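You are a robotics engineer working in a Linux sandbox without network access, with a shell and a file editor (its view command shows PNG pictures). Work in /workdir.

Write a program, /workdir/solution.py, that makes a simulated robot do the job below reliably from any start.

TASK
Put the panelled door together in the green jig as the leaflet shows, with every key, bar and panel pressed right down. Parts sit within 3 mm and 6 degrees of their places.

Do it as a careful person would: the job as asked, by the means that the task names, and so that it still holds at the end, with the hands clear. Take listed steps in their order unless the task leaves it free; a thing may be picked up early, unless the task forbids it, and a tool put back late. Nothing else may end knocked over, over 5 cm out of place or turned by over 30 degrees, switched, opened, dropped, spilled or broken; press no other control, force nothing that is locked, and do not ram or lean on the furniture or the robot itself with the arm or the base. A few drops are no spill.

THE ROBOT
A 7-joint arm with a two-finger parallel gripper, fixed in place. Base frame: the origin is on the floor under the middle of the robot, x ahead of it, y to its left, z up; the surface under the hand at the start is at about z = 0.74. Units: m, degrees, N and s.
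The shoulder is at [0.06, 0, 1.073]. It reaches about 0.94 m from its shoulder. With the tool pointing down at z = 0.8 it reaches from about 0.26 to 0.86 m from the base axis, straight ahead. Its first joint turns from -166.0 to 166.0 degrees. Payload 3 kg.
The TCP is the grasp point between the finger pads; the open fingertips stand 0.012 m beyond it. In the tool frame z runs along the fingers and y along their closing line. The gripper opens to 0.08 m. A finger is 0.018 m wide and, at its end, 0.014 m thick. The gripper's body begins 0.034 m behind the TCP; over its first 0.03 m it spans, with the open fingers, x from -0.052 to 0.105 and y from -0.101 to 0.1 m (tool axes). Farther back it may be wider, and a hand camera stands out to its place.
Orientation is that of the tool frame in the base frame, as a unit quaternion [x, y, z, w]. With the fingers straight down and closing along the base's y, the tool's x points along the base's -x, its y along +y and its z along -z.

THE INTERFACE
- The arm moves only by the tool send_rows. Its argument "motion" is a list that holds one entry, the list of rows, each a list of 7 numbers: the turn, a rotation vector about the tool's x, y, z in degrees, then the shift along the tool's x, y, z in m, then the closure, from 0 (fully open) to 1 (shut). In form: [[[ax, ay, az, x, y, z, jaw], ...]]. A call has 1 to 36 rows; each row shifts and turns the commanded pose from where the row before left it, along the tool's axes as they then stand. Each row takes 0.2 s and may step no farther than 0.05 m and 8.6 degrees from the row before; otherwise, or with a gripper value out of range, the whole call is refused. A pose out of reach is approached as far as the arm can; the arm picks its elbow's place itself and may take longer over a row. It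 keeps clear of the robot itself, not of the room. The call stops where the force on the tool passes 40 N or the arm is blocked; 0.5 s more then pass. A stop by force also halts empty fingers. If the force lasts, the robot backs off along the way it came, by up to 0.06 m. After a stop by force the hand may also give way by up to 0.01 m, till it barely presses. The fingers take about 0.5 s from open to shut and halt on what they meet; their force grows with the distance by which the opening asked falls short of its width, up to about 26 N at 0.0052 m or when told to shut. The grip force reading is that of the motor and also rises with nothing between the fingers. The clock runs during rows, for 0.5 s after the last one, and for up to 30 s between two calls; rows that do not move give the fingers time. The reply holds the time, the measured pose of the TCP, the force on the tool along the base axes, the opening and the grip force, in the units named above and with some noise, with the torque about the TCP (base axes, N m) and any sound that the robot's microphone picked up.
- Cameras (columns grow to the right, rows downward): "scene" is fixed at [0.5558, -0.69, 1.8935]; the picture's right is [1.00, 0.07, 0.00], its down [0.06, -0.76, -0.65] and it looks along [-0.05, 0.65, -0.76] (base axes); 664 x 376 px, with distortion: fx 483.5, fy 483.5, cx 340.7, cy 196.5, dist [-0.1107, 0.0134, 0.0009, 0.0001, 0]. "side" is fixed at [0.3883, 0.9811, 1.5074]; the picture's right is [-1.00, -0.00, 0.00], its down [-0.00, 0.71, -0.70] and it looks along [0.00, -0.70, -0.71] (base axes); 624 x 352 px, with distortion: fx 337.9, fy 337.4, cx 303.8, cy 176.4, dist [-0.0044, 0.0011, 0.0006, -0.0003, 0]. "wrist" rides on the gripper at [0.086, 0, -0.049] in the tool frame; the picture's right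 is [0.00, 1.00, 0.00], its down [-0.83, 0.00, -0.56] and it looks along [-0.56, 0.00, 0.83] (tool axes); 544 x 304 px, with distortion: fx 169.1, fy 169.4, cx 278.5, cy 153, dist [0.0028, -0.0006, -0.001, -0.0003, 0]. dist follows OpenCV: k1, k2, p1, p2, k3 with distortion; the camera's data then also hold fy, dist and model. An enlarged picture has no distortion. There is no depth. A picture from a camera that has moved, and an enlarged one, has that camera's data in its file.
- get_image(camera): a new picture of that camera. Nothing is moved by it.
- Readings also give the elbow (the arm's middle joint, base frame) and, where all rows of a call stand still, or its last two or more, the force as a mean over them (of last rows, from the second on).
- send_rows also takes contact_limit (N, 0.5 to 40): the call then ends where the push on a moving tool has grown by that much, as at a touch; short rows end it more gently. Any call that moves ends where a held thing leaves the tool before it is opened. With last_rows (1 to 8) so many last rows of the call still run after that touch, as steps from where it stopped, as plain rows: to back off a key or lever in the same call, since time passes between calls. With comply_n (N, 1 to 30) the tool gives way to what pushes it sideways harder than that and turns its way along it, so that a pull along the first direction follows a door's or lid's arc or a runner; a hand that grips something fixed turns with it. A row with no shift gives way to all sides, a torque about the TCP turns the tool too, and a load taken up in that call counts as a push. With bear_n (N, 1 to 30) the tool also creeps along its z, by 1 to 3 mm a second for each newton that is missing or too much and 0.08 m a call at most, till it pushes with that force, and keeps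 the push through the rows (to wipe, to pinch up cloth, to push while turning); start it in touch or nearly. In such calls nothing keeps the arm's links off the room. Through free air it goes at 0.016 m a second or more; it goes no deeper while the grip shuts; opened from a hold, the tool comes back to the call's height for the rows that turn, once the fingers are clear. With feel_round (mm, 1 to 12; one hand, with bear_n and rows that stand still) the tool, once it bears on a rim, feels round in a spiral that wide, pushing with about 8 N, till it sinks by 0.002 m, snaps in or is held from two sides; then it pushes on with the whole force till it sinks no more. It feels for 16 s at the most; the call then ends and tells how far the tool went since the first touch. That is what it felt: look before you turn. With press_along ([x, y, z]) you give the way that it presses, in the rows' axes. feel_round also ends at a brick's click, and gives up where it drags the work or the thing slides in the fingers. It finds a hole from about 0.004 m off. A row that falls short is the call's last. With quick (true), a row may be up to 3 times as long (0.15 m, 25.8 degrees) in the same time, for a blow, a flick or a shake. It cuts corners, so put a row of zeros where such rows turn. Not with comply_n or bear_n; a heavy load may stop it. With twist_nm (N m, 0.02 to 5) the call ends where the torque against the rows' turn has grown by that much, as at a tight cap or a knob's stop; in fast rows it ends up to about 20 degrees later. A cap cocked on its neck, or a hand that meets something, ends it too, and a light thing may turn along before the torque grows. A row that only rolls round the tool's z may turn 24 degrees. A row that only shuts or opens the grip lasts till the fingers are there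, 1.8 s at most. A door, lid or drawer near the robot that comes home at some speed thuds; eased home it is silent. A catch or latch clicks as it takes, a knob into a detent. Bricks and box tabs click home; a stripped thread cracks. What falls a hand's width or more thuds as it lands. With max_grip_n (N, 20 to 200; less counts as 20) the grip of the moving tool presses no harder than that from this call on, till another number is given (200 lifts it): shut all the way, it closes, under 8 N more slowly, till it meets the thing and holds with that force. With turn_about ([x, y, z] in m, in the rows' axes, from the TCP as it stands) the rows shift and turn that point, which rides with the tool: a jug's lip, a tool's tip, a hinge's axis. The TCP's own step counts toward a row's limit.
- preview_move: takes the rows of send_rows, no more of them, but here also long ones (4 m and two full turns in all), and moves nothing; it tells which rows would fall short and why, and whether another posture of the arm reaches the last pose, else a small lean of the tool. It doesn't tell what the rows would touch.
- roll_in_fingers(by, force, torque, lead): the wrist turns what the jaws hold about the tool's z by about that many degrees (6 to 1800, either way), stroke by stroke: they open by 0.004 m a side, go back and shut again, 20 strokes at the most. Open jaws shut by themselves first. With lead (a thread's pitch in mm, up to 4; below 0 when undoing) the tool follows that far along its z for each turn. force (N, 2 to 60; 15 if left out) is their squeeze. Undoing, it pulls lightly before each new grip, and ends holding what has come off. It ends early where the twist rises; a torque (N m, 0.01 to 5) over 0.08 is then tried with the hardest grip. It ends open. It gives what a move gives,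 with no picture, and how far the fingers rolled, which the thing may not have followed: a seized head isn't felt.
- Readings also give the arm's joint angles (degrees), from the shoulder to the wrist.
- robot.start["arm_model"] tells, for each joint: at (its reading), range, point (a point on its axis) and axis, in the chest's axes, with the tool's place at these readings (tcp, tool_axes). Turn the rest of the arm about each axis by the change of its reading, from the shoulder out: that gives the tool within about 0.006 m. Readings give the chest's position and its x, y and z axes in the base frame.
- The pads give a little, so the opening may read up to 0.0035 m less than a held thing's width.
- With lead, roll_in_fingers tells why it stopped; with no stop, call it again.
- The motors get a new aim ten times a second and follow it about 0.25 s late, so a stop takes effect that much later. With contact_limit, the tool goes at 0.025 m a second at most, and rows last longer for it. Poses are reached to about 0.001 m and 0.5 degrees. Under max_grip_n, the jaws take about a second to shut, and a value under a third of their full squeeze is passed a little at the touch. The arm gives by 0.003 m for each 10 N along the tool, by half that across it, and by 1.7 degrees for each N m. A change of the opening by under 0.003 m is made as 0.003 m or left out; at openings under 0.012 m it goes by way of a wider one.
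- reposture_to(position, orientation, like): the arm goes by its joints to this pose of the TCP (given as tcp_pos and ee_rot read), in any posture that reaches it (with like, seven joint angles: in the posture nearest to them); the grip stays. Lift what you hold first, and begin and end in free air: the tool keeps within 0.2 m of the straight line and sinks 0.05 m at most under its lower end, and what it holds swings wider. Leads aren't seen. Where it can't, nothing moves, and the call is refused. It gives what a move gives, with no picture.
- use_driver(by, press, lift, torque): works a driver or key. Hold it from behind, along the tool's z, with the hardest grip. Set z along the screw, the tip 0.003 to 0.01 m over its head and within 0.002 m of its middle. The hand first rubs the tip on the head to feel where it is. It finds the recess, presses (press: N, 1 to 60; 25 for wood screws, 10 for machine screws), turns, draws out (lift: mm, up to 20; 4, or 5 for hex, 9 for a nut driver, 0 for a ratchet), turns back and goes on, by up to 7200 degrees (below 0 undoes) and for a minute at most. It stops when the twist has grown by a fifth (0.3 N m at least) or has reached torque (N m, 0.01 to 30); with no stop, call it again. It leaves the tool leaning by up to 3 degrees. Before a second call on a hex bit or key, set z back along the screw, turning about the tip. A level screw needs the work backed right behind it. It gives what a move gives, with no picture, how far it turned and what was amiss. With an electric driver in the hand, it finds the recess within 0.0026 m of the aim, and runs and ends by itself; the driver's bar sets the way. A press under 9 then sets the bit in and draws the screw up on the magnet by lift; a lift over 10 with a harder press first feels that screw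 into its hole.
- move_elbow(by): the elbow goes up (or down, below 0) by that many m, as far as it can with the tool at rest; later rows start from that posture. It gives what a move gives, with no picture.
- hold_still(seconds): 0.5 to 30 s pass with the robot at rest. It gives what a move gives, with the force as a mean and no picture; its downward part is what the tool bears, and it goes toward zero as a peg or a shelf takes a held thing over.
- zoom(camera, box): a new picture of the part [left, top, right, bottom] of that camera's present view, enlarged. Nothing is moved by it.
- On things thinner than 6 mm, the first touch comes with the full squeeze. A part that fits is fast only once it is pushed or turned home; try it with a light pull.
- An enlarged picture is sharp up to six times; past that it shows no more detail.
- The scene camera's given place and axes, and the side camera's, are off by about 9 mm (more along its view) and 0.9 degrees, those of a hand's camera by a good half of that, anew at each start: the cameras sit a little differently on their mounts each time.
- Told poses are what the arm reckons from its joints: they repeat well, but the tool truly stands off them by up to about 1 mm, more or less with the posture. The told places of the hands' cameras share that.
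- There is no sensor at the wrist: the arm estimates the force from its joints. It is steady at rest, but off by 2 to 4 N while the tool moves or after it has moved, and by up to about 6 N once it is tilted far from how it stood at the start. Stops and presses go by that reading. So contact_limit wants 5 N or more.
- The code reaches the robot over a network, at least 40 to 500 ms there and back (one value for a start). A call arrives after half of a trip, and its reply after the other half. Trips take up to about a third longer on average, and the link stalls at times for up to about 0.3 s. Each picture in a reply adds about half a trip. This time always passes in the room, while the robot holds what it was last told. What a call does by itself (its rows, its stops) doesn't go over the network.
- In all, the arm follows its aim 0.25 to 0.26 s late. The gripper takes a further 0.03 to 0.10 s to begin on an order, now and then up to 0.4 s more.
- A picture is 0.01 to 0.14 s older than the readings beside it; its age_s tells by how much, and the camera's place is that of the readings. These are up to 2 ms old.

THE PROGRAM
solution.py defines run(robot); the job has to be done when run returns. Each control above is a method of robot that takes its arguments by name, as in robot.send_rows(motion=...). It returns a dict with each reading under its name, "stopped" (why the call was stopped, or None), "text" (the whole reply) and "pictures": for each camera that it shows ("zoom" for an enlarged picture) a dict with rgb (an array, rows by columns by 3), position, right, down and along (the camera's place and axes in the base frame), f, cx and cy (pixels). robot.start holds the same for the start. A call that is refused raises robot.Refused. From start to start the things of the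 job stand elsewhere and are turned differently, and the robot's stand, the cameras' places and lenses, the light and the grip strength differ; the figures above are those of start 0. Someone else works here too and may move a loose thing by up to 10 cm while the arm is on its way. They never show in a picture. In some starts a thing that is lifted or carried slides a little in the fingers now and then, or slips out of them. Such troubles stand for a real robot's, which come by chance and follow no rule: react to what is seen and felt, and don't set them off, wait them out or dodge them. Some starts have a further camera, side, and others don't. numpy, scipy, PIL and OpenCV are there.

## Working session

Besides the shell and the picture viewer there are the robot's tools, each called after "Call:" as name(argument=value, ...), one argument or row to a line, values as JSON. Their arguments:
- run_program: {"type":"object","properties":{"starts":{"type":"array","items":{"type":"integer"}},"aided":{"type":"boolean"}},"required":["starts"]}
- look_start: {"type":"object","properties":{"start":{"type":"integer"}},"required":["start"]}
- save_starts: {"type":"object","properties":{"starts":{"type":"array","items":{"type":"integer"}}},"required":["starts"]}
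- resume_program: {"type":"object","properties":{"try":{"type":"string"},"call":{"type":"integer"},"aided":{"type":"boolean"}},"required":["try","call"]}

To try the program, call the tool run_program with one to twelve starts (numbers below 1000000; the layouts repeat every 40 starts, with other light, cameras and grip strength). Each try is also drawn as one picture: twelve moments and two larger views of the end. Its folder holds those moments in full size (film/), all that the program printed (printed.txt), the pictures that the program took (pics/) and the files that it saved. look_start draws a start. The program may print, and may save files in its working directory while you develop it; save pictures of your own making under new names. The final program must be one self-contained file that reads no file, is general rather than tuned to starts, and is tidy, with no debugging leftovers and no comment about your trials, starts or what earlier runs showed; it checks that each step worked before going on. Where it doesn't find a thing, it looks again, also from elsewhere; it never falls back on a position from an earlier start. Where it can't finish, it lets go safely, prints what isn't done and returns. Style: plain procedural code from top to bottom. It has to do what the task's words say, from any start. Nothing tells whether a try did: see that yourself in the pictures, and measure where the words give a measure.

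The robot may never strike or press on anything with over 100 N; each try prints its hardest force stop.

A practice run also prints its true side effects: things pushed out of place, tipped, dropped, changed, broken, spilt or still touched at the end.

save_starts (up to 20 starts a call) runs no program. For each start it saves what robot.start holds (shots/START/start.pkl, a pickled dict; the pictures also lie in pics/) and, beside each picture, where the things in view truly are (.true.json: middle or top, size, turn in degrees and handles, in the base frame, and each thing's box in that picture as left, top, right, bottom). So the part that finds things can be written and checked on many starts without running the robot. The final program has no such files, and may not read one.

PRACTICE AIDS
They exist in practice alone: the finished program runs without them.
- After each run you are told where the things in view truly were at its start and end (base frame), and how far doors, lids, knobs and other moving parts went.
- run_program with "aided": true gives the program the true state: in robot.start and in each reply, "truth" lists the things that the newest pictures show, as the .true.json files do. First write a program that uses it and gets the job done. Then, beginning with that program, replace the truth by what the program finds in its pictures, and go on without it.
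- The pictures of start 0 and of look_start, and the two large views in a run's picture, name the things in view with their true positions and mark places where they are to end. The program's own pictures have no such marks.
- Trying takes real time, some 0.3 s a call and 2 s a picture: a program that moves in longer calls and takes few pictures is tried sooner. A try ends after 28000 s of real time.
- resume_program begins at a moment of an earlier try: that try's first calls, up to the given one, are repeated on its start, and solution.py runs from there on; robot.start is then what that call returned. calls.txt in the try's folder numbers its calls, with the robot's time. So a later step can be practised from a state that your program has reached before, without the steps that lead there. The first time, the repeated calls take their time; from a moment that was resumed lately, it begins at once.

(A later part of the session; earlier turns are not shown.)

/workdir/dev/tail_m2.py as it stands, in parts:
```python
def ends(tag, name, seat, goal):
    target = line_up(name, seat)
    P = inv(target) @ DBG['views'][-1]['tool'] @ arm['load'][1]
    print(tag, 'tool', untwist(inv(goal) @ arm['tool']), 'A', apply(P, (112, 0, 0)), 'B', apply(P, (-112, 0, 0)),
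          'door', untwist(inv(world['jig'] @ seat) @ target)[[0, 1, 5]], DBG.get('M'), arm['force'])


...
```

```bash
cd /workdir && sed -n 1290,1620p solution.py
```

```text
    arm['aim'] = arm['tool'] if arm['stopped'] else T
    return bool(arm['stopped'])


def pick_up(name, T, views, grip, width, play, others):
    """Takes a part by the grip after a last look; tells whether it is in the hand."""
    up = approach(T @ grip)
    fingertips = min(apply(S, model['corners'][0])[:, 2].min() for model, S in fingers_at(T @ grip, width))
    rise = corners_of(name, T)[:, 2].max() - fingertips + 8 if name in ('key', 'oak panel', 'walnut panel') else 19
    jaws(width + 30)
    if not travel(raised(pose(rise * up) @ T @ grip)):
        world['unreached'].append(T @ grip)
        return False
    view = take('wrist', box_of(name, T, 8), 5)
    T, _ = fit(views + [view], name, T, (1, 1, 1, 2, 2, 2), bodies_of(others))
    agreed = agreement([view], name, T, bodies_of(others))
    if agreed < 0.35:
        T = search([view], name, T, (3, 3, 0, 0, 0, 0), bodies_of(others), view['eye'])
        T, agreed = fit([view], name, T, (1, 1, 1, 1, 1, 1), bodies_of(others))
    if agreed < 0.25:
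        return False
    flat = np.abs(box_of(name, levelled(name, T)) - box_of(name, T)).max() < 1
    T = levelled(name, T) if flat else T
    arm['jaw'] = closure(width + play)
    if not steer(pose((rise - 4) * up) @ T @ grip, (3, 0)):
        return False
    feel_down(rise - 4, 8, 3, up)
    if arm['tool'][2, 3] < (T @ grip)[2, 3] + 6.5:
        jaws(0)
    if arm['jaw'] < 1 or not -3.5 < arm['opening'] - width < max(1.5, play - 8):
        let_go(width + play)
        world['wary'] += 6
        return False
    world['wary'] = 0
    held = inv(arm['tool']) @ T
    arm['load'] = (name, levelled(name, pose((0, (inv(grip) - held)[1, 3], 0)) @ held, axis=1))
    arm['width'] = width
    if flat and upright(T) and abs(T[2, 3] - MAT_HEIGHT) < 3:
        world['spots'].append(T[:3, 3])
    return True


def let_go(opening):
    if arm['load']:
        unload()
    jaws(opening)
    move(pose(15 * approach(arm['aim'])) @ arm['aim'], 5)


def look_at_load(points=(), others=()):
    """Finds out how the held part sits in the fingers now; gives the view, or None if the part isn't seen there."""
    if not arm['load']:
        return None
    name, held = arm['load']
    view = take('wrist', np.vstack([box_of(name, arm['tool'] @ held, 9), *points]), 5)
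    T, tool, others = view['tool'] @ held, view['tool'], bodies_of(others)
    fits = []
    for spread, sigma in (((0, 0, 0, 0, 0, 0), (0.5, 0.5, 0.4, 0.5, 0.7, 0.7)), ((0, 0, 9, 0, 12, 0), (0.5, 0.5, 5, 0.5, 5, 0.7)),
                          ((7, 0, 9, 0, 12, 0), (5, 1, 5, 1, 5, 1))):
        fits.append(fit([view], name, search([view], name, T, spread, others, tool), sigma, others, tool, T))
    # One view tells little about distance, so a freer fit has to be clearly better.
    found, agreed = fits[np.argmax([agreed for _, agreed in fits] - np.array([0, 0.12, 0.33]))]
    if agreed < 0.2:
        return None
    arm['load'] = (name, inv(tool) @ found)
    return view


def put_down(S):
    """Sets the held part down in a pose, by feel."""
    goal = S @ inv(arm['load'][1])
    if travel(raised(goal)) and arm['load']:
        look_at_load()
        name, held = arm['load']
        goal = lowered(goal, corners_of(name, goal @ held)[:, 2].min() - corners_of(name, S)[:, 2].min())
        if not feel_down(arm['aim'][2, 3] - goal[2, 3] - 5, 8, 5):
            feel_down(6.5, 6, 1.2)
        let_go(arm['width'] + 14)


def touch(spot, headings, spread):
    """Feels down with the fingertips, so far apart, towards a spot; gives the tool's pose at that spot, or None."""
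    top = next((hand(spot + (0, 0, 12), h) for h in headings if can_stand(hand(spot + (0, 0, 12), h), spread, [])), None)
    if top is None or not travel(raised(top, 6)):
        return None
    jaws(spread)
    if arm['opening'] > spread + 2:
        let_go(arm['opening'] + 10)
        return None
    if not feel_down(arm['tool'][2, 3] - top[2, 3] - 3, 7, 2):
        feel_down(9, 6, 0.7)
    return top


def slide(name, T, way):
    """Slides a part along the table with the fingertips on its top; tells whether they got to it."""
    spot = np.r_[centre_of(name, T)[:2], corners_of(name, T)[:, 2].max()]
    top = touch(spot, across(T), 80 * (world['models'][name]['high'][0] > 60))
    if top is not None:
        send(still(2) + rows_between(arm['aim'], pose(way) @ arm['aim'], 3), bear_n=6)
        arm['aim'] = arm['tool']
        move(raised(arm['aim'], 6), 10)
    return top is not None


def roll(path):
    """Feels for a bar's upper edge at the start of a path and follows the path from there."""
    jaws(40)
    if travel(raised(path[0])) and steer(path[0], (8, 5, 3)):
        feel_down(6, 5, 0.7)
        if abs(arm['tool'][2, 3] - path[0][2, 3]) < 2.5:
            send([row for start, end in zip(path, path[1:]) for row in rows_between(start, end, 2)])
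            arm['aim'] = arm['tool']
    move(raised(arm['aim']), 10)


def put_aside(others):
    """Frees the hand: the held part goes to a free spot, or else straight down."""
    name, held = arm['load']
    for S in resting_places(name, levelled(name, arm['tool'] @ held), others):
        if can_stand(S @ inv(held), arm['width'] + 14, others):
            put_down(S)
            break
    if arm['load']:
        feel_down(120, 7, 2.5)
        let_go(arm['width'] + 8)


# ---------------------------------------------------------------- putting in

def roomiest(name, seat):
    """The pose near a seat that leaves a part the most room to its neighbours as they really sit."""
    if name in ('stile', 'rail'):
        return seat
    points = world['models'][name]['points']
    points = points[points[:, 2] < 6] + (0, 0, 2.5)
    points = points[np.min([distance(m, apply(inv(S) @ seat, points)) for m, S in bodies_of(world['placed'].values())], 0) < 2]

    def squeeze(x):
        moved = apply(seat @ pose((x[0], x[1], 0), x[2]), points)
        gaps = np.min([distance(m, apply(inv(S), moved)) for m, S in bodies_of(world['placed'].values())], 0)
        return np.r_[np.exp(-gaps), 0.3 * x]

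    x = least_squares(squeeze, np.zeros(3), bounds=(-1, 1)).x
    return seat @ pose((x[0], x[1], 0), x[2])


def line_up(name, seat):
    """Looks at the held part and the door under it; gives the poses of the part and its seat as seen from here, or None."""
    target = world['jig'] @ seat
    view = look_at_load(box_of(name, target, 15), placed_parts())
    if view is None:
        return None
    T = view['tool'] @ arm['load'][1]
    load = bodies_of([(name, T)])
    C = best_motion([view], placed_parts(), target, (4, 4, 0, 0, 0, 0), load, 1.5)
    door = [(part, C @ S) for part, S in placed_parts()]
    C = correction([view], door, target, (0.3, 0.3, 0.2, 0.03, 0.03, 0.06), load, reaches=(4, 3, 2)) @ C
    return T, C @ target


def nudge(name, seat):
    """Shifts a bar that rests in the mouths of its notches, till neither end is seen to lie on an edge."""
    for _ in range(4):
        seen = line_up(name, seat)
        if seen is None:
            return
        T, target = seen
        if np.abs(box_of(name, T) - box_of(name, target))[:, :2].max() < 0.85:
            return
        error = untwist(inv(target) @ T) * (1, 1, 0, 0, 0, 1)
        move(target @ twist(-1.3 * error) @ inv(target) @ arm['aim'], 0.7, 3)


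def rub(height, force, sway=0.0):
    """Bears on a part that sticks and works it in growing circles, with some degrees of sway for each mm, down to a height."""
    angles = np.radians(np.arange(0, 361, 45))
    circle = np.pad(np.c_[sway * np.sin(2 * angles), np.cos(angles) / 1000, np.sin(angles) / 1000], ((1, 1), (0, 0)))
    for size in (1.2, 1.8, 2.4):
        if arm['tool'][2, 3] > height:
            send([[0, 0, a, x, y, 0, arm['jaw']] for a, x, y in size * np.diff(circle, axis=0)], bear_n=force)
            arm['aim'] = arm['tool']


def lower_in(name, seat, goal):
    """Takes the tool from just over a seat down towards its goal."""
    kit = KIT[name]
    # A rail starts a little outward, so that it slides down between the mitres.
    outward = pose(-1.3 * (goal @ arm['load'][1])[:3, 1] * (name == 'rail'))
    if not steer(lowered(outward @ goal, -kit['entry']), (4.5, 3, 2, 3, 2)):
        return
    if name == 'rail' and not feel_down(arm['tool'][2, 3] - goal[2, 3] - 12.5, 8, 1.5):
        steer(goal, (12, 11.5, 11))
    if 'bar' in name:
        feel_down(arm['tool'][2, 3] - goal[2, 3] - 11, 8, 1.5)
        nudge(name, seat)
    lowest = goal[2, 3] + kit['short']
    if arm['load']:
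        feel_down(arm['tool'][2, 3] - lowest, 10, 1.5)
    if arm['load']:
        rub(lowest + 3, 8)


def entered(name, T, S):
    """Whether a part is far enough in its seat to be pressed home.

    For a bar, lying on its notches will do: it grips at once, and would lift the frame if it were drawn out."""
    off = box_of(name, T) - box_of(name, S)
    sunk = KIT[name]['entry'] - off[:, 2]
    return np.abs(off[::2, :2]).max() < 3 and (sunk.max() > -2.5 if 'bar' in name else sunk.min() > 4.5)


def put_in(name, seat):
    """Lowers the held part into its seat and lets go of it there; tells whether it went in."""
    kit = KIT[name]
    for _ in range(3):
        roomy = roomiest(name, seat)
        target = world['jig'] @ roomy
        if not arm['load'] or not travel(raised(target @ inv(arm['load'][1]))) or not look_at_load():
            return False
        if not move(lowered(target @ inv(arm['load'][1]), -kit['entry'] - 6), 5, 2):
            return False
        seen = line_up(name, roomy)
        if seen is None:
            return False
        _, target = seen
        lower_in(name, roomy, target @ inv(arm['load'][1]))
        view = look_at_load(box_of(name, target, 5), placed_parts())
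        if not arm['load']:
            return False
        if entered(name, (view or arm)['tool'] @ arm['load'][1], target):
            # The fingers open over the frame; within a panel's cell they would wedge and lift it.
            for _ in range(3 * ('panel' in name)):
                over = arm['tool'][2, 3] - world['jig'][2, 3] - 33.5
                if over < -0.8:
                    move(lowered(arm['aim'], over), 2, 1)
            let_go(kit['width'] + 12)
            return True
        move(lowered(arm['aim'], -kit['entry'] - 4), 4)
        check_door()
    return False


def press_at(spot, headings, spread, push, slack):
    """Works the fingertips, so far apart, down to within some slack of a spot; gives how high over it they stay."""
    top = touch(spot, headings, spread)
    if top is None:
        return np.inf
    spot = top[:3, 3]
    # The force grows in stages, so that a tight part slides in rather than snaps.
    for force in range(8, push + 1, 7):
        if push > 8:
            send(still(3), bear_n=force)
        rub(spot[2] + slack, force, spread / 40)
    proud = arm['tool'][2, 3] - spot[2]
    if push > 8:
        send(still(3), bear_n=4)
    arm['aim'] = arm['tool']
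    move(raised(top, 10), 10)
    return proud


def press(name, seat):
    """Presses a part down in its seat; tells whether it sits right down."""
    T, kit = world['jig'] @ seat, KIT[name]
    if 'bar' in name:
        spread, headings = 80, across(T)
    else:
        spread, headings = 0, np.r_[yaw_of(arm['aim'] @ turn((0, 180, 0))), bearing_of(T[:3, 3]) + np.array([0, 90, -90, 180])]
    # Heights by touch differ a little from those by sight, alike for all parts.
    usual = np.median(world['touches']) if world['touches'] else 0.4
    end, _, top = world['models'][name]['high']
    proud = press_at(apply(T, (0, 0, top + usual)), headings, spread, kit['push'], 1.2)
    if not -3.5 < proud < 2:
        return False
    world['touches'].append(usual + proud)
    # A tight bar can roll the frame up instead of going home, so it is pressed again with one fingertip holding the frame flat.
    holds = (end - 26, 26 - end) if 'bar' in name else ()
    return all([press_at(apply(T, (x, 0, top + usual + proud)), headings, spread, kit['push'] + 7, 0.3) < 0.8 for x in holds])


def check_door():
    """Looks at the door and notes where the jig, which may slide, and the parts in it stand now.

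    Gives the steps whose stile, rail or bar doesn't look as it should."""
    J = world['jig']
    view = view_of(J[:3, 3], box_of('jig', J, 8), itertools.product((230, 270), yaw_of(J) + np.array([90, -90]), (8, 18)))
    if view is None:
        return []
    load = bodies_of([(arm['load'][0], view['tool'] @ arm['load'][1])] if arm['load'] else [])
    for spread in ((5, 5, 0, 0, 0, 1.5), (30, 30, 0, 0, 0, 8), (110, 110, 0, 0, 0, 20)):
        T = search([view], 'jig', J, spread, bodies_of(placed_parts()[1:]) + load, step=1.5)
        parts = bodies_of((name, T @ seat) for name, seat in world['placed'].values())
        T, agreed = fit([view], 'jig', T, (3, 3, 0.01, 0.001, 0.001, 1), parts + load, reaches=(3, 2))
        if agreed > (0.4 if load else 0.6):
            world['jig'] = T
            break
    doubtful = []
    for step, (name, seat) in world['placed'].items():
        others = bodies_of((n, world['jig'] @ S) for n, S in [('jig', np.eye(4)), *world['placed'].values()] if S is not seat)
        drawn = pose(STEPS[step][1], 45 * round(yaw_of(seat) / 45))
        T, agreed = fit([view], name, world['jig'] @ drawn, (0.5, 0.5, 0.01, 0.01, 0.01, 0.5), others + load, reaches=(3, 2))
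        world['placed'][step] = (name, inv(world['jig']) @ T if agreed > 0.3 else drawn)
        if KIT[name]['tint'] == MAPLE and agreed < 0.45:
            doubtful.append(step)
    return doubtful


# ---------------------------------------------------------------- the job

def fetch_and_fit(step):
    """One round of work on a step: moves a part into its seat, or nearer to that; tells whether it is in."""
    name, seat = STEPS[step][0], pose(*STEPS[step][1:])
    found = locate(name)
    if found is None:
        return False
    (T, views), others = found, placed_parts() + world['loose']
    S = min((seat @ pose(yaw=yaw) for yaw in range(0, 360, KIT[name]['symmetry'])),
            key=lambda S: np.abs(box_of(name, T) - box_of(name, world['jig'] @ S)).max())
    if not (entered(name, T, world['jig'] @ S) and press(name, S)):
        path = plan_rolling(name, T, others)
        if path:
            roll(path)
            world['loose'].insert(0, (name, T))
            return False
        fitting = plan_fitting(name, T, seat, others)
        plan = fitting or plan_tipping(name, T, others) or plan_shifting(name, T, seat, others)
        if plan is None:
            way = plan_sliding(name, T, seat, others)
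            if way is not None and slide(name, T, way):
                world['loose'].insert(0, (name, pose(way) @ T))
```

Call:
run_program(
  starts=[201,204,207,210,213,216,219,222,225,228,231,234],
  aided=false,
)

```text
start 201: the program ran to its end; ended at 1543 s after 889 calls; force stops 0; side effects: none; picture: runs/065_start201/film.png
truly, at the start (base frame, m): long mitred stile middle [0.447, 0.255, 0.757], turned -4.0 degrees; short mitred rail middle [0.48, 0.116, 0.757], turned -4.0 degrees; short cross bar middle [0.428, -0.453, 0.754], turned 2.0 degrees; long mitred stile middle [0.442, 0.187, 0.757], turned -4.0 degrees; short mitred rail middle [0.476, 0.049, 0.757], turned -4.0 degrees; short cross bar middle [0.429, -0.493, 0.754], turned 2.0 degrees; long middle bar middle [0.446, -0.408, 0.757], turned 2.0 degrees; walnut panel middle [0.334, -0.605, 0.758], turned -88.0 degrees; walnut panel middle [0.484, -0.599, 0.758], turned -88.0 degrees; oak panel middle [0.409, -0.602, 0.758], turned -88.0 degrees; oak panel middle [0.573, -0.521, 0.758], turned -88.0 degrees; walnut panel middle [0.574, -0.602, 0.758], turned -170.0 degrees; walnut panel middle [0.321, -0.533, 0.758], turned -88.0 degrees; butterfly key middle [0.283, 0.156, 0.76], turned 39.0 degrees; butterfly key middle [0.294, 0.066, 0.76], turned -96.0 degrees; butterfly key middle [0.334, 0.137, 0.76], turned -53.0 degrees
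truly, at the end (base frame, m): long mitred stile middle [0.383, -0.191, 0.763], turned -90.0 degrees; short mitred rail middle [0.468, -0.071, 0.763], turned 180.0 degrees; short cross bar middle [0.468, -0.155, 0.766], turned 0.0 degrees; long mitred stile middle [0.552, -0.192, 0.763], turned 90.0 degrees; short mitred rail middle [0.468, -0.312, 0.763], turned 0.0 degrees; short cross bar middle [0.468, -0.229, 0.765], turned 0.0 degrees; long middle bar middle [0.468, -0.192, 0.763], turned 90.0 degrees; walnut panel middle [0.431, -0.118, 0.769], turned -90.0 degrees; walnut panel middle [0.505, -0.266, 0.769], turned -90.0 degrees; oak panel middle [0.505, -0.192, 0.769], turned -90.0 degrees; oak panel middle [0.43, -0.191, 0.769], turned -90.0 degrees; walnut panel middle [0.431, -0.265, 0.769], turned 180.0 degrees; walnut panel middle [0.505, -0.118, 0.769], turned -90.0 degrees; butterfly key middle [0.553, -0.069, 0.771], turned 135.0 degrees; butterfly key middle [0.552, -0.314, 0.771], turned 45.0 degrees; butterfly key middle [0.383, -0.069, 0.771], turned -136.0 degrees

start 204: the program ran to its end; ended at 1693 s after 1041 calls; force stops 0; side effects: none; picture: runs/065_start204/film.png
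truly, at the start (base frame, m): long mitred stile middle [0.263, 0.681, 0.757], turned 48.0 degrees; short mitred rail middle [0.353, 0.548, 0.757], turned 48.0 degrees; short cross bar middle [0.696, 0.111, 0.754], turned 46.0 degrees; long mitred stile middle [0.275, 0.563, 0.757], turned 48.0 degrees; short mitred rail middle [0.403, 0.502, 0.757], turned 48.0 degrees; short cross bar middle [0.724, 0.083, 0.754], turned 46.0 degrees; long middle bar middle [0.678, 0.156, 0.757], turned 46.0 degrees; walnut panel middle [0.732, -0.064, 0.758], turned -44.0 degrees; walnut panel middle [0.836, 0.043, 0.758], turned -44.0 degrees; oak panel middle [0.784, -0.01, 0.758], turned -44.0 degrees; oak panel middle [0.848, 0.161, 0.758], turned -44.0 degrees; walnut panel middle [0.932, 0.107, 0.758], turned -6.0 degrees; walnut panel middle [0.673, -0.021, 0.758], turned -44.0 degrees; butterfly key middle [0.235, 0.41, 0.76], turned -52.0 degrees; butterfly key middle [0.276, 0.372, 0.76], turned -44.0 degrees; butterfly key middle [0.265, 0.443, 0.76], turned -36.0 degrees
truly, at the end (base frame, m): long mitred stile middle [0.596, 0.397, 0.763], turned 135.0 degrees; short mitred rail middle [0.451, 0.423, 0.763], turned -135.0 degrees; short cross bar middle [0.51, 0.364, 0.765], turned 45.0 degrees; long mitred stile middle [0.477, 0.278, 0.763], turned -45.0 degrees; short mitred rail middle [0.622, 0.252, 0.763], turned 45.0 degrees; short cross bar middle [0.563, 0.312, 0.765], turned 45.0 degrees; long middle bar middle [0.536, 0.338, 0.763], turned 135.0 degrees; walnut panel middle [0.458, 0.363, 0.769], turned -45.0 degrees; walnut panel middle [0.615, 0.311, 0.769], turned -45.0 degrees; oak panel middle [0.562, 0.364, 0.769], turned -45.0 degrees; oak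 panel middle [0.51, 0.311, 0.769], turned -45.0 degrees; walnut panel middle [0.562, 0.258, 0.769], turned 45.0 degrees; walnut panel middle [0.51, 0.416, 0.769], turned -45.0 degrees; butterfly key middle [0.509, 0.484, 0.771], turned 0.0 degrees; butterfly key middle [0.682, 0.311, 0.771], turned -90.0 degrees; butterfly key middle [0.39, 0.363, 0.771], turned -90.0 degrees

start 207: the program ran to its end; ended at 1670 s after 949 calls; force stops 0; side effects: none; picture: runs/065_start207/film.png
truly, at the start (base frame, m): long mitred stile middle [0.503, 0.311, 0.757], turned -4.0 degrees; short mitred rail middle [0.493, 0.18, 0.757], turned -3.0 degrees; short cross bar middle [0.424, -0.421, 0.754], turned 0.0 degrees; long mitred stile middle [0.455, 0.25, 0.757], turned -3.0 degrees; short mitred rail middle [0.49, 0.112, 0.757], turned -3.0 degrees; short cross bar middle [0.424, -0.461, 0.754], turned 0.0 degrees; long middle bar middle [0.444, -0.377, 0.757], turned 0.0 degrees; walnut panel middle [0.324, -0.569, 0.758], turned -90.0 degrees; walnut panel middle [0.474, -0.569, 0.758], turned -90.0 degrees; oak panel middle [0.399, -0.569, 0.758], turned -90.0 degrees; oak panel middle [0.566, -0.495, 0.758], turned -90.0 degrees; walnut panel middle [0.549, -0.569, 0.758], turned -90.0 degrees; walnut panel middle [0.314, -0.497, 0.758], turned -90.0 degrees; butterfly key middle [0.319, 0.211, 0.76], turned 150.0 degrees; butterfly key middle [0.27, 0.146, 0.747], turned 81.0 degrees; butterfly key middle [0.356, 0.181, 0.76], turned -87.0 degrees
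truly, at the end (base frame, m): long mitred stile middle [0.384, -0.142, 0.763], turned -90.0 degrees; short mitred rail middle [0.468, -0.021, 0.763], turned -180.0 degrees; short cross bar middle [0.468, -0.105, 0.765], turned 0.0 degrees; long mitred stile middle [0.552, -0.141, 0.763], turned 90.0 degrees; short mitred rail middle [0.468, -0.262, 0.763], turned 0.0 degrees; short cross bar middle [0.468, -0.179, 0.765], turned 0.0 degrees; long middle bar middle [0.468, -0.141, 0.763], turned 90.0 degrees; walnut panel middle [0.431, -0.068, 0.769], turned -90.0 degrees; walnut panel middle [0.505, -0.216, 0.769], turned -90.0 degrees; oak panel middle [0.505, -0.142, 0.769], turned -90.0 degrees; oak panel middle [0.431, -0.141, 0.769], turned -90.0 degrees; walnut panel middle [0.431, -0.215, 0.769], turned -90.0 degrees; walnut panel middle [0.505, -0.067, 0.769], turned -90.0 degrees; butterfly key middle [0.383, -0.263, 0.771], turned 135.0 degrees; butterfly key middle [0.553, -0.264, 0.771], turned 45.0 degrees; butterfly key middle [0.384, -0.019, 0.771], turned -135.0 degrees

start 210: the program ran to its end; ended at 1555 s after 938 calls; force stops 0; side effects: none; picture: runs/065_start210/film.png
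truly, at the start (base frame, m): long mitred stile middle [0.292, 0.707, 0.757], turned 57.0 degrees; short mitred rail middle [0.396, 0.593, 0.757], turned 44.0 degrees; short cross bar middle [0.721, 0.155, 0.754], turned 46.0 degrees; long mitred stile middle [0.318, 0.612, 0.757], turned 44.0 degrees; short mitred rail middle [0.444, 0.544, 0.757], turned 44.0 degrees; short cross bar middle [0.75, 0.127, 0.754], turned 46.0 degrees; long middle bar middle [0.704, 0.2, 0.757], turned 46.0 degrees; walnut panel middle [0.757, -0.02, 0.758], turned -44.0 degrees; walnut panel middle [0.862, 0.088, 0.758], turned -44.0 degrees; oak panel middle [0.81, 0.034, 0.758], turned -44.0 degrees; oak panel middle [0.873, 0.205, 0.758], turned -44.0 degrees; walnut panel middle [0.915, 0.141, 0.758], turned -44.0 degrees; walnut panel middle [0.699, 0.024, 0.758], turned -44.0 degrees; butterfly key middle [0.261, 0.45, 0.76], turned -63.0 degrees; butterfly key middle [0.31, 0.421, 0.76], turned -48.0 degrees; butterfly key middle [0.302, 0.492, 0.76], turned -40.0 degrees
truly, at the end (base frame, m): long mitred stile middle [0.512, 0.314, 0.763], turned -45.0 degrees; short mitred rail middle [0.486, 0.459, 0.763], turned -135.0 degrees; short cross bar middle [0.545, 0.4, 0.766], turned 45.0 degrees; long mitred stile middle [0.631, 0.433, 0.763], turned 135.0 degrees; short mitred rail middle [0.657, 0.288, 0.763], turned 45.0 degrees; short cross bar middle [0.598, 0.348, 0.765], turned 45.0 degrees; long middle bar middle [0.571, 0.374, 0.763], turned 135.0 degrees; walnut panel middle [0.493, 0.4, 0.769], turned -45.0 degrees; walnut panel middle [0.65, 0.348, 0.769], turned -45.0 degrees; oak panel middle [0.598, 0.4, 0.769], turned -45.0 degrees; oak panel middle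 [0.545, 0.348, 0.769], turned -45.0 degrees; walnut panel middle [0.597, 0.295, 0.769], turned -45.0 degrees; walnut panel middle [0.545, 0.452, 0.769], turned -45.0 degrees; butterfly key middle [0.717, 0.347, 0.771], turned -90.0 degrees; butterfly key middle [0.545, 0.52, 0.771], turned 0.0 degrees; butterfly key middle [0.425, 0.4, 0.771], turned -91.0 degrees

start 213: the program ran to its end; ended at 1343 s after 939 calls; force stops 0; side effects: none; picture: runs/065_start213/film.png
truly, at the start (base frame, m): long mitred stile middle [0.14, 0.645, 0.757], turned 43.0 degrees; short mitred rail middle [0.263, 0.573, 0.757], turned 43.0 degrees; short cross bar middle [0.629, 0.135, 0.754], turned 38.0 degrees; long mitred stile middle [0.186, 0.595, 0.757], turned 43.0 degrees; short mitred rail middle [0.31, 0.523, 0.757], turned 43.0 degrees; short cross bar middle [0.653, 0.103, 0.754], turned 38.0 degrees; long middle bar middle [0.617, 0.182, 0.757], turned 38.0 degrees; walnut panel middle [0.641, -0.043, 0.758], turned -52.0 degrees; walnut panel middle [0.759, 0.049, 0.758], turned -52.0 degrees; oak panel middle [0.7, 0.003, 0.758], turned -52.0 degrees; oak panel middle [0.786, 0.164, 0.758], turned -52.0 degrees; walnut panel middle [0.861, 0.105, 0.758], turned 143.0 degrees; walnut panel middle [0.589, 0.007, 0.758], turned -52.0 degrees; butterfly key middle [0.134, 0.446, 0.76], turned -57.0 degrees; butterfly key middle [0.172, 0.404, 0.76], turned -49.0 degrees; butterfly key middle [0.167, 0.476, 0.76], turned -41.0 degrees
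truly, at the end (base frame, m): long mitred stile middle [0.405, 0.281, 0.763], turned -45.0 degrees; short mitred rail middle [0.378, 0.425, 0.763], turned -135.0 degrees; short cross bar middle [0.438, 0.367, 0.765], turned 45.0 degrees; long mitred stile middle [0.523, 0.4, 0.763], turned 135.0 degrees; short mitred rail middle [0.55, 0.255, 0.763], turned 45.0 degrees; short cross bar middle [0.49, 0.314, 0.765], turned 45.0 degrees; long middle bar middle [0.464, 0.34, 0.763], turned 135.0 degrees; walnut panel middle [0.385, 0.366, 0.769], turned -45.0 degrees; walnut panel middle [0.543, 0.314, 0.769], turned -45.0 degrees; oak panel middle [0.49, 0.367, 0.769], turned -45.0 degrees; oak panel middle [0.438, 0.314, 0.769], turned -45.0 degrees; walnut panel middle [0.491, 0.262, 0.769], turned 135.0 degrees; walnut panel middle [0.437, 0.419, 0.769], turned -45.0 degrees; butterfly key middle [0.437, 0.486, 0.771], turned 0.0 degrees; butterfly key middle [0.61, 0.315, 0.771], turned -90.0 degrees; butterfly key middle [0.318, 0.366, 0.771], turned -90.0 degrees

start 216: the program ran to its end; ended at 1378 s after 963 calls; force stops 1, the hardest at 41 N; side effects: none; picture: runs/065_start216/film.png
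truly, at the start (base frame, m): long mitred stile middle [0.185, 0.617, 0.757], turned 43.0 degrees; short mitred rail middle [0.343, 0.557, 0.757], turned 41.0 degrees; short cross bar middle [0.692, 0.098, 0.754], turned 46.0 degrees; long mitred stile middle [0.267, 0.58, 0.757], turned 41.0 degrees; short mitred rail middle [0.388, 0.505, 0.757], turned 41.0 degrees; short cross bar middle [0.721, 0.07, 0.754], turned 46.0 degrees; long middle bar middle [0.675, 0.143, 0.757], turned 46.0 degrees; walnut panel middle [0.728, -0.077, 0.758], turned -44.0 degrees; walnut panel middle [0.833, 0.03, 0.758], turned -44.0 degrees; oak panel middle [0.78, -0.023, 0.758], turned -44.0 degrees; oak panel middle [0.845, 0.148, 0.758], turned -44.0 degrees; walnut panel middle [0.912, 0.085, 0.758], turned -18.0 degrees; walnut panel middle [0.67, -0.034, 0.758], turned -44.0 degrees; butterfly key middle [0.122, 0.453, 0.747], turned -35.0 degrees; butterfly key middle [0.242, 0.382, 0.76], turned -1.0 degrees; butterfly key middle [0.244, 0.462, 0.76], turned -43.0 degrees
truly, at the end (base frame, m): long mitred stile middle [0.477, 0.278, 0.763], turned -45.0 degrees; short mitred rail middle [0.451, 0.423, 0.763], turned -135.0 degrees; short cross bar middle [0.51, 0.364, 0.765], turned 45.0 degrees; long mitred stile middle [0.596, 0.397, 0.763], turned 135.0 degrees; short mitred rail middle [0.622, 0.252, 0.763], turned 45.0 degrees; short cross bar middle [0.562, 0.311, 0.766], turned 45.0 degrees; long middle bar middle [0.536, 0.338, 0.763], turned 135.0 degrees; walnut panel middle [0.458, 0.364, 0.769], turned -45.0 degrees; walnut panel middle [0.615, 0.311, 0.769], turned -45.0 degrees; oak panel middle [0.563, 0.364, 0.769], turned -45.0 degrees; oak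 panel middle [0.51, 0.311, 0.769], turned -45.0 degrees; walnut panel middle [0.562, 0.259, 0.769], turned 45.0 degrees; walnut panel middle [0.51, 0.416, 0.769], turned -45.0 degrees; butterfly key middle [0.51, 0.484, 0.771], turned 0.0 degrees; butterfly key middle [0.683, 0.311, 0.771], turned -89.0 degrees; butterfly key middle [0.39, 0.364, 0.771], turned -92.0 degrees

start 219: the program ran to its end; ended at 1368 s after 916 calls; force stops 0; side effects: none; picture: runs/065_start219/film.png
truly, at the start (base frame, m): long mitred stile middle [0.262, 0.602, 0.757], turned 41.0 degrees; short mitred rail middle [0.383, 0.526, 0.757], turned 41.0 degrees; short cross bar middle [0.699, 0.091, 0.754], turned 45.0 degrees; long mitred stile middle [0.322, 0.57, 0.757], turned -137.0 degrees; short mitred rail middle [0.427, 0.475, 0.757], turned 41.0 degrees; short cross bar middle [0.727, 0.063, 0.754], turned 45.0 degrees; long middle bar middle [0.681, 0.136, 0.757], turned 45.0 degrees; walnut panel middle [0.734, -0.084, 0.758], turned -45.0 degrees; walnut panel middle [0.839, 0.022, 0.758], turned -45.0 degrees; oak panel middle [0.786, -0.031, 0.758], turned -45.0 degrees; oak panel middle [0.851, 0.14, 0.758], turned -45.0 degrees; walnut panel middle [0.892, 0.076, 0.758], turned -45.0 degrees; walnut panel middle [0.675, -0.041, 0.758], turned -45.0 degrees; butterfly key middle [0.199, 0.429, 0.76], turned 122.0 degrees; butterfly key middle [0.285, 0.361, 0.76], turned -51.0 degrees; butterfly key middle [0.283, 0.432, 0.76], turned -43.0 degrees
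truly, at the end (base frame, m): long mitred stile middle [0.512, 0.242, 0.763], turned -45.0 degrees; short mitred rail middle [0.486, 0.387, 0.763], turned -135.0 degrees; short cross bar middle [0.546, 0.328, 0.765], turned 45.0 degrees; long mitred stile middle [0.631, 0.361, 0.763], turned 135.0 degrees; short mitred rail middle [0.657, 0.217, 0.763], turned 45.0 degrees; short cross bar middle [0.598, 0.276, 0.765], turned 45.0 degrees; long middle bar middle [0.572, 0.302, 0.763], turned 135.0 degrees; walnut panel middle [0.494, 0.328, 0.769], turned -45.0 degrees; walnut panel middle [0.65, 0.276, 0.769], turned -45.0 degrees; oak panel middle [0.598, 0.328, 0.769], turned -45.0 degrees; oak panel middle [0.546, 0.276, 0.769], turned -45.0 degrees; walnut panel middle [0.598, 0.223, 0.769], turned -45.0 degrees; walnut panel middle [0.546, 0.38, 0.769], turned -45.0 degrees; butterfly key middle [0.545, 0.448, 0.771], turned 179.0 degrees; butterfly key middle [0.718, 0.276, 0.771], turned -90.0 degrees; butterfly key middle [0.426, 0.328, 0.771], turned -90.0 degrees

start 222: the program ran to its end; ended at 1656 s after 938 calls; force stops 0; side effects: none; picture: runs/065_start222/film.png
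truly, at the start (base frame, m): long mitred stile middle [0.096, 0.67, 0.757], turned 50.0 degrees; short mitred rail middle [0.227, 0.614, 0.757], turned 50.0 degrees; short cross bar middle [0.601, 0.168, 0.754], turned 42.0 degrees; long mitred stile middle [0.148, 0.626, 0.757], turned 50.0 degrees; short mitred rail middle [0.279, 0.57, 0.757], turned 50.0 degrees; short cross bar middle [0.628, 0.138, 0.754], turned 42.0 degrees; long middle bar middle [0.586, 0.214, 0.757], turned 42.0 degrees; walnut panel middle [0.627, -0.009, 0.758], turned -48.0 degrees; walnut panel middle [0.738, 0.092, 0.758], turned -48.0 degrees; oak panel middle [0.682, 0.042, 0.758], turned -48.0 degrees; oak panel middle [0.755, 0.209, 0.758], turned -48.0 degrees; walnut panel middle [0.793, 0.143, 0.758], turned -48.0 degrees; walnut panel middle [0.571, 0.037, 0.758], turned -48.0 degrees; butterfly key middle [0.088, 0.431, 0.747], turned -23.0 degrees; butterfly key middle [0.157, 0.435, 0.76], turned -42.0 degrees; butterfly key middle [0.152, 0.49, 0.76], turned -53.0 degrees
truly, at the end (base frame, m): long mitred stile middle [0.37, 0.315, 0.763], turned -45.0 degrees; short mitred rail middle [0.345, 0.46, 0.763], turned -135.0 degrees; short cross bar middle [0.404, 0.4, 0.765], turned 45.0 degrees; long mitred stile middle [0.489, 0.433, 0.763], turned 135.0 degrees; short mitred rail middle [0.516, 0.289, 0.763], turned 45.0 degrees; short cross bar middle [0.456, 0.348, 0.765], turned 45.0 degrees; long middle bar middle [0.43, 0.374, 0.763], turned 135.0 degrees; walnut panel middle [0.352, 0.401, 0.769], turned -45.0 degrees; walnut panel middle [0.509, 0.348, 0.769], turned -45.0 degrees; oak panel middle [0.456, 0.401, 0.769], turned -45.0 degrees; oak panel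 middle [0.404, 0.348, 0.769], turned -45.0 degrees; walnut panel middle [0.456, 0.296, 0.769], turned -45.0 degrees; walnut panel middle [0.404, 0.453, 0.769], turned -45.0 degrees; butterfly key middle [0.576, 0.348, 0.771], turned -90.0 degrees; butterfly key middle [0.404, 0.52, 0.771], turned 0.0 degrees; butterfly key middle [0.284, 0.4, 0.771], turned -91.0 degrees

start 225: the program ran to its end; ended at 1523 s after 1019 calls; force stops 0; side effects: none; picture: runs/065_start225/film.png
truly, at the start (base frame, m): long mitred stile middle [0.204, 0.587, 0.757], turned 43.0 degrees; short mitred rail middle [0.328, 0.516, 0.757], turned 43.0 degrees; short cross bar middle [0.714, 0.045, 0.754], turned 44.0 degrees; long mitred stile middle [0.251, 0.537, 0.757], turned 43.0 degrees; short mitred rail middle [0.374, 0.467, 0.757], turned 43.0 degrees; short cross bar middle [0.742, 0.016, 0.754], turned 44.0 degrees; long middle bar middle [0.698, 0.09, 0.757], turned 44.0 degrees; walnut panel middle [0.745, -0.131, 0.758], turned -46.0 degrees; walnut panel middle [0.853, -0.026, 0.758], turned -46.0 degrees; oak panel middle [0.799, -0.079, 0.758], turned -46.0 degrees; oak panel middle [0.867, 0.091, 0.758], turned -46.0 degrees; walnut panel middle [0.939, 0.037, 0.758], turned 13.0 degrees; walnut panel middle [0.688, -0.086, 0.758], turned -46.0 degrees; butterfly key middle [0.199, 0.388, 0.76], turned -57.0 degrees; butterfly key middle [0.237, 0.347, 0.76], turned -49.0 degrees; butterfly key middle [0.232, 0.418, 0.76], turned -41.0 degrees
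truly, at the end (base frame, m): long mitred stile middle [0.477, 0.207, 0.763], turned -45.0 degrees; short mitred rail middle [0.451, 0.352, 0.763], turned -135.0 degrees; short cross bar middle [0.511, 0.293, 0.766], turned 45.0 degrees; long mitred stile middle [0.596, 0.326, 0.763], turned 135.0 degrees; short mitred rail middle [0.622, 0.181, 0.763], turned 45.0 degrees; short cross bar middle [0.563, 0.24, 0.766], turned 45.0 degrees; long middle bar middle [0.536, 0.267, 0.763], turned 135.0 degrees; walnut panel middle [0.458, 0.293, 0.769], turned -45.0 degrees; walnut panel middle [0.615, 0.24, 0.769], turned -45.0 degrees; oak panel middle [0.563, 0.293, 0.769], turned -45.0 degrees; oak panel middle [0.51, 0.24, 0.769], turned -45.0 degrees; walnut panel middle [0.563, 0.188, 0.769], turned 45.0 degrees; walnut panel middle [0.51, 0.346, 0.769], turned -45.0 degrees; butterfly key middle [0.51, 0.413, 0.771], turned 0.0 degrees; butterfly key middle [0.683, 0.24, 0.771], turned -90.0 degrees; butterfly key middle [0.39, 0.292, 0.771], turned -90.0 degrees

start 228: the program ran to its end; ended at 1662 s after 969 calls; force stops 2, the hardest at 40 N; side effects: none; picture: runs/065_start228/film.png
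truly, at the start (base frame, m): long mitred stile middle [0.119, 0.606, 0.757], turned 41.0 degrees; short mitred rail middle [0.24, 0.531, 0.757], turned 41.0 degrees; short cross bar middle [0.564, 0.085, 0.754], turned 45.0 degrees; long mitred stile middle [0.164, 0.554, 0.757], turned 41.0 degrees; short mitred rail middle [0.285, 0.479, 0.757], turned 41.0 degrees; short cross bar middle [0.592, 0.057, 0.754], turned 45.0 degrees; long middle bar middle [0.547, 0.13, 0.757], turned 45.0 degrees; walnut panel middle [0.597, -0.091, 0.758], turned -45.0 degrees; walnut panel middle [0.703, 0.015, 0.758], turned -45.0 degrees; oak panel middle [0.65, -0.038, 0.758], turned -45.0 degrees; oak panel middle [0.716, 0.133, 0.758], turned -45.0 degrees; walnut panel middle [0.757, 0.068, 0.758], turned -45.0 degrees; walnut panel middle [0.539, -0.047, 0.758], turned -45.0 degrees; butterfly key middle [0.084, 0.366, 0.747], turned -1.0 degrees; butterfly key middle [0.144, 0.364, 0.76], turned -51.0 degrees; butterfly key middle [0.141, 0.436, 0.76], turned -43.0 degrees
truly, at the end (base frame, m): long mitred stile middle [0.371, 0.243, 0.763], turned -45.0 degrees; short mitred rail middle [0.345, 0.388, 0.763], turned -135.0 degrees; short cross bar middle [0.404, 0.329, 0.766], turned 45.0 degrees; long mitred stile middle [0.489, 0.362, 0.763], turned 135.0 degrees; short mitred rail middle [0.516, 0.217, 0.763], turned 45.0 degrees; short cross bar middle [0.457, 0.277, 0.766], turned 45.0 degrees; long middle bar middle [0.43, 0.303, 0.763], turned 135.0 degrees; walnut panel middle [0.352, 0.329, 0.769], turned -45.0 degrees; walnut panel middle [0.508, 0.277, 0.769], turned -45.0 degrees; oak panel middle [0.456, 0.329, 0.769], turned -45.0 degrees; oak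 panel middle [0.404, 0.277, 0.769], turned -45.0 degrees; walnut panel middle [0.456, 0.224, 0.769], turned -45.0 degrees; walnut panel middle [0.404, 0.382, 0.769], turned -45.0 degrees; butterfly key middle [0.576, 0.276, 0.771], turned -90.0 degrees; butterfly key middle [0.404, 0.449, 0.771], turned 1.0 degrees; butterfly key middle [0.284, 0.329, 0.771], turned -90.0 degrees

start 231: the program ran to its end; ended at 1339 s after 930 calls; force stops 0; side effects: none; picture: runs/065_start231/film.png
truly, at the start (base frame, m): long mitred stile middle [0.038, 0.733, 0.757], turned 46.0 degrees; short mitred rail middle [0.165, 0.669, 0.757], turned 46.0 degrees; short cross bar middle [0.531, 0.218, 0.754], turned 40.0 degrees; long mitred stile middle [0.086, 0.686, 0.757], turned 46.0 degrees; short mitred rail middle [0.213, 0.622, 0.757], turned 46.0 degrees; short cross bar middle [0.557, 0.188, 0.754], turned 40.0 degrees; long middle bar middle [0.499, 0.268, 0.757], turned 40.0 degrees; walnut panel middle [0.55, 0.041, 0.758], turned -50.0 degrees; walnut panel middle [0.664, 0.138, 0.758], turned -50.0 degrees; oak panel middle [0.607, 0.089, 0.758], turned -50.0 degrees; oak panel middle [0.687, 0.254, 0.758], turned -50.0 degrees; walnut panel middle [0.722, 0.186, 0.758], turned -50.0 degrees; walnut panel middle [0.496, 0.089, 0.758], turned -50.0 degrees; butterfly key middle [-0.005, 0.514, 0.747], turned 109.0 degrees; butterfly key middle [0.083, 0.495, 0.76], turned -46.0 degrees; butterfly key middle [0.074, 0.566, 0.76], turned -38.0 degrees
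truly, at the end (base frame, m): long mitred stile middle [0.299, 0.385, 0.763], turned -45.0 degrees; short mitred rail middle [0.273, 0.53, 0.763], turned -135.0 degrees; short cross bar middle [0.333, 0.471, 0.765], turned 45.0 degrees; long mitred stile middle [0.418, 0.504, 0.763], turned 135.0 degrees; short mitred rail middle [0.444, 0.359, 0.763], turned 45.0 degrees; short cross bar middle [0.385, 0.419, 0.765], turned 45.0 degrees; long middle bar middle [0.359, 0.445, 0.763], turned 135.0 degrees; walnut panel middle [0.28, 0.47, 0.769], turned 45.0 degrees; walnut panel middle [0.437, 0.419, 0.769], turned -45.0 degrees; oak panel middle [0.385, 0.471, 0.769], turned -45.0 degrees; oak panel middle [0.332, 0.419, 0.769], turned -45.0 degrees; walnut panel middle [0.385, 0.366, 0.769], turned -45.0 degrees; walnut panel middle [0.332, 0.523, 0.769], turned 45.0 degrees; butterfly key middle [0.332, 0.591, 0.771], turned -180.0 degrees; butterfly key middle [0.505, 0.418, 0.771], turned -90.0 degrees; butterfly key middle [0.213, 0.471, 0.771], turned -90.0 degrees

start 234: the program ran to its end; ended at 1344 s after 944 calls; force stops 0; side effects: none; picture: runs/065_start234/film.png
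truly, at the start (base frame, m): long mitred stile middle [0.56, 0.238, 0.757], turned -5.0 degrees; short mitred rail middle [0.591, 0.099, 0.757], turned -5.0 degrees; short cross bar middle [0.532, -0.464, 0.754], turned 4.0 degrees; long mitred stile middle [0.555, 0.17, 0.757], turned -5.0 degrees; short mitred rail middle [0.585, 0.031, 0.757], turned -5.0 degrees; short cross bar middle [0.535, -0.504, 0.754], turned 4.0 degrees; long middle bar middle [0.549, -0.419, 0.757], turned 4.0 degrees; walnut panel middle [0.443, -0.618, 0.758], turned -86.0 degrees; walnut panel middle [0.593, -0.608, 0.758], turned -86.0 degrees; oak panel middle [0.518, -0.613, 0.758], turned -86.0 degrees; oak panel middle [0.679, -0.528, 0.758], turned -86.0 degrees; walnut panel middle [0.667, -0.603, 0.758], turned -86.0 degrees; walnut panel middle [0.428, -0.547, 0.758], turned -86.0 degrees; butterfly key middle [0.41, 0.127, 0.76], turned -83.0 degrees; butterfly key middle [0.38, 0.05, 0.76], turned 71.0 degrees; butterfly key middle [0.454, 0.104, 0.76], turned -89.0 degrees
truly, at the end (base frame, m): long mitred stile middle [0.483, -0.191, 0.763], turned -90.0 degrees; short mitred rail middle [0.567, -0.07, 0.763], turned -180.0 degrees; short cross bar middle [0.567, -0.154, 0.765], turned 0.0 degrees; long mitred stile middle [0.651, -0.191, 0.763], turned 90.0 degrees; short mitred rail middle [0.567, -0.312, 0.763], turned 0.0 degrees; short cross bar middle [0.567, -0.228, 0.765], turned 0.0 degrees; long middle bar middle [0.567, -0.191, 0.763], turned 90.0 degrees; walnut panel middle [0.53, -0.117, 0.769], turned -90.0 degrees; walnut panel middle [0.604, -0.265, 0.769], turned -90.0 degrees; oak panel middle [0.604, -0.191, 0.769], turned -90.0 degrees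; oak panel middle [0.53, -0.191, 0.769], turned -90.0 degrees; walnut panel middle [0.53, -0.265, 0.769], turned -90.0 degrees; walnut panel middle [0.604, -0.116, 0.769], turned -90.0 degrees; butterfly key middle [0.652, -0.069, 0.771], turned -45.0 degrees; butterfly key middle [0.651, -0.313, 0.771], turned 45.0 degrees; butterfly key middle [0.482, -0.069, 0.771], turned -136.0 degrees
```

```bash
cd /workdir && for d in runs/065_*; do echo "$d: printed [$(cat $d/printed.txt | head -c 300)]"; done; ls runs/065_start201 runs/065_start201/film; ls runs/065_start201/pics | tail -4; tail -4 runs/065_start201/calls.txt | cut -c1-300; cat src/*.py | grep -v '#dev$' | cmp - solution.py && echo same_as_final
```

```text
runs/065_start201: printed []
runs/065_start204: printed []
runs/065_start207: printed []
runs/065_start210: printed []
runs/065_start213: printed []
runs/065_start216: printed []
runs/065_start219: printed []
runs/065_start222: printed []
runs/065_start225: printed []
runs/065_start228: printed []
runs/065_start231: printed []
runs/065_start234: printed []
runs/065_start201:
calls.txt
film
film.png
pics
printed.txt
solution.py

runs/065_start201/film:
00_0s.png
01_56s.png
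02_90s.png
03_153s.png
04_242s.png
05_376s.png
06_518s.png
07_718s.png
08_890s.png
09_1096s.png
10_1281s.png
11_1543s.png
755_zoom.json
755_zoom.png
952_zoom.json
952_zoom.png
881 1536.2 s send_rows
882 1539.8 s reposture_to
883 1540.2 s zoom
884 1543.0 s send_rows
same_as_final
```

View /workdir/runs/065_start228/film.png

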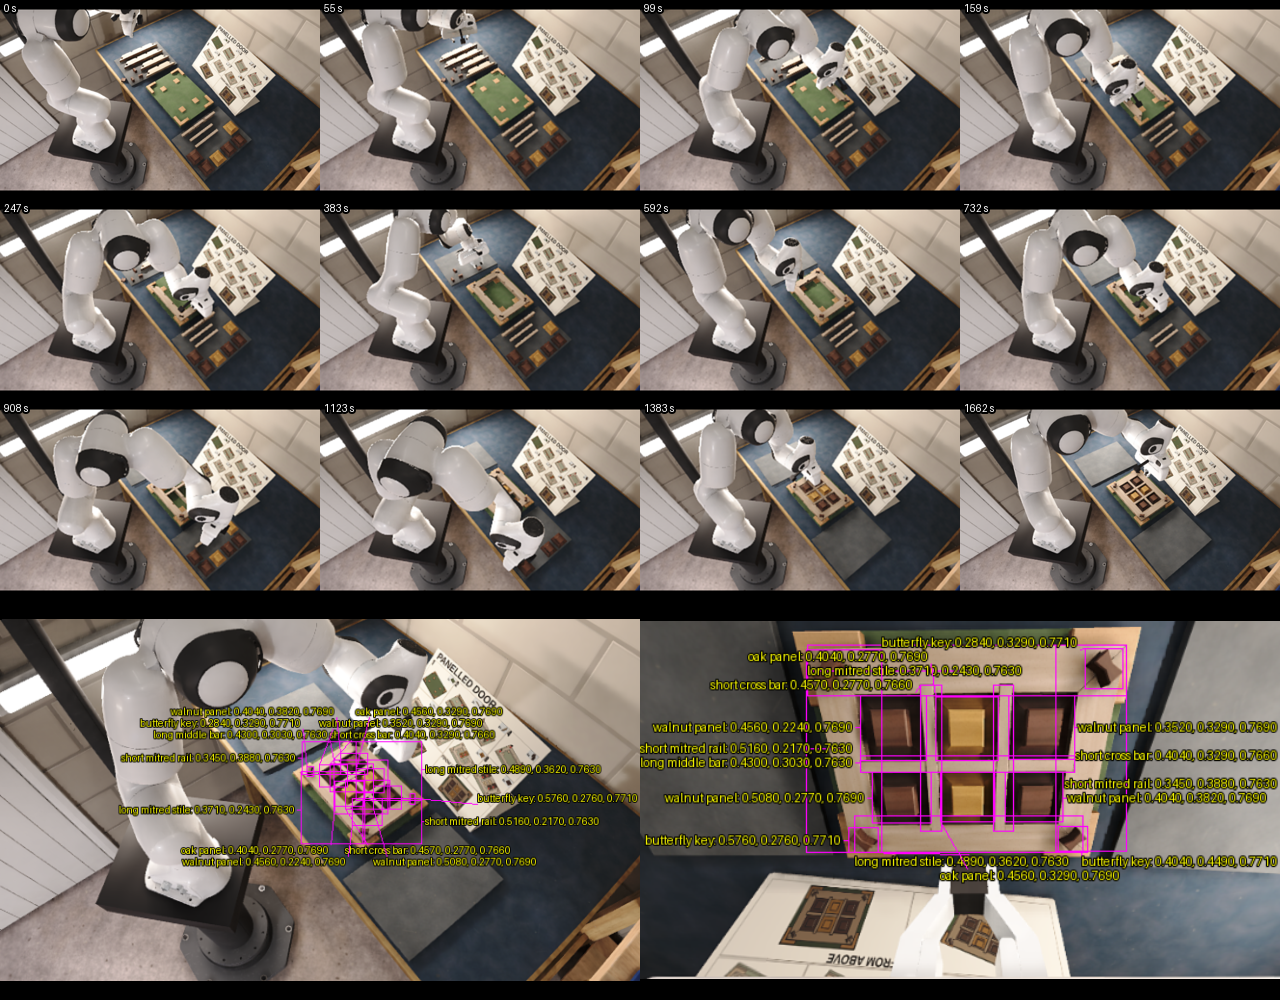

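```bash
cd /workdir && python - <<'E'
import glob,cv2,numpy as np,os
ims=[]
for d in sorted(glob.glob('runs/065_*')):
    p=sorted(glob.glob(d+'/pics/*_zoom.png'),key=lambda f:int(os.path.basename(f).split('_')[0]))
    im=cv2.imread(p[-1]); im=cv2.resize(im,(544,304))
    cv2.putText(im,d[-3:]+' '+os.path.basename(p[-1])[:4]+' n=%d'%len(p),(5,20),0,0.6,(0,255,255),2); ims.append(im)
cv2.imwrite('/tmp/ends.png',np.vstack([np.hstack(ims[i:i+3]) for i in range(0,12,3)]))
E
for d in runs/065_*; do echo "== $d"; cut -d' ' -f4- $d/calls.txt | sed 's/[0-9.-]\+/N/g' | sort | uniq -c | sort -rn | cut -c1-170 | head -12; done | head -90
```

```text
== runs/065_start201
    600 send_rows
    150 reposture_to
    134 zoom
== runs/065_start204
    631 send_rows
    210 reposture_to
    200 zoom
== runs/065_start207
    632 send_rows
    163 reposture_to
    154 zoom
== runs/065_start210
    637 send_rows
    155 reposture_to
    146 zoom
== runs/065_start213
    647 send_rows
    151 reposture_to
    141 zoom
== runs/065_start216
    645 send_rows
    164 reposture_to
    154 zoom
== runs/065_start219
    620 send_rows
    152 reposture_to
    144 zoom
== runs/065_start222
    625 send_rows
    161 reposture_to
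    152 zoom
== runs/065_start225
    671 send_rows
    181 reposture_to
    166 zoom
== runs/065_start228
    657 send_rows
    159 reposture_to
    153 zoom
== runs/065_start231
    629 send_rows
    155 reposture_to
    146 zoom
== runs/065_start234
    639 send_rows
    157 reposture_to
    148 zoom
```

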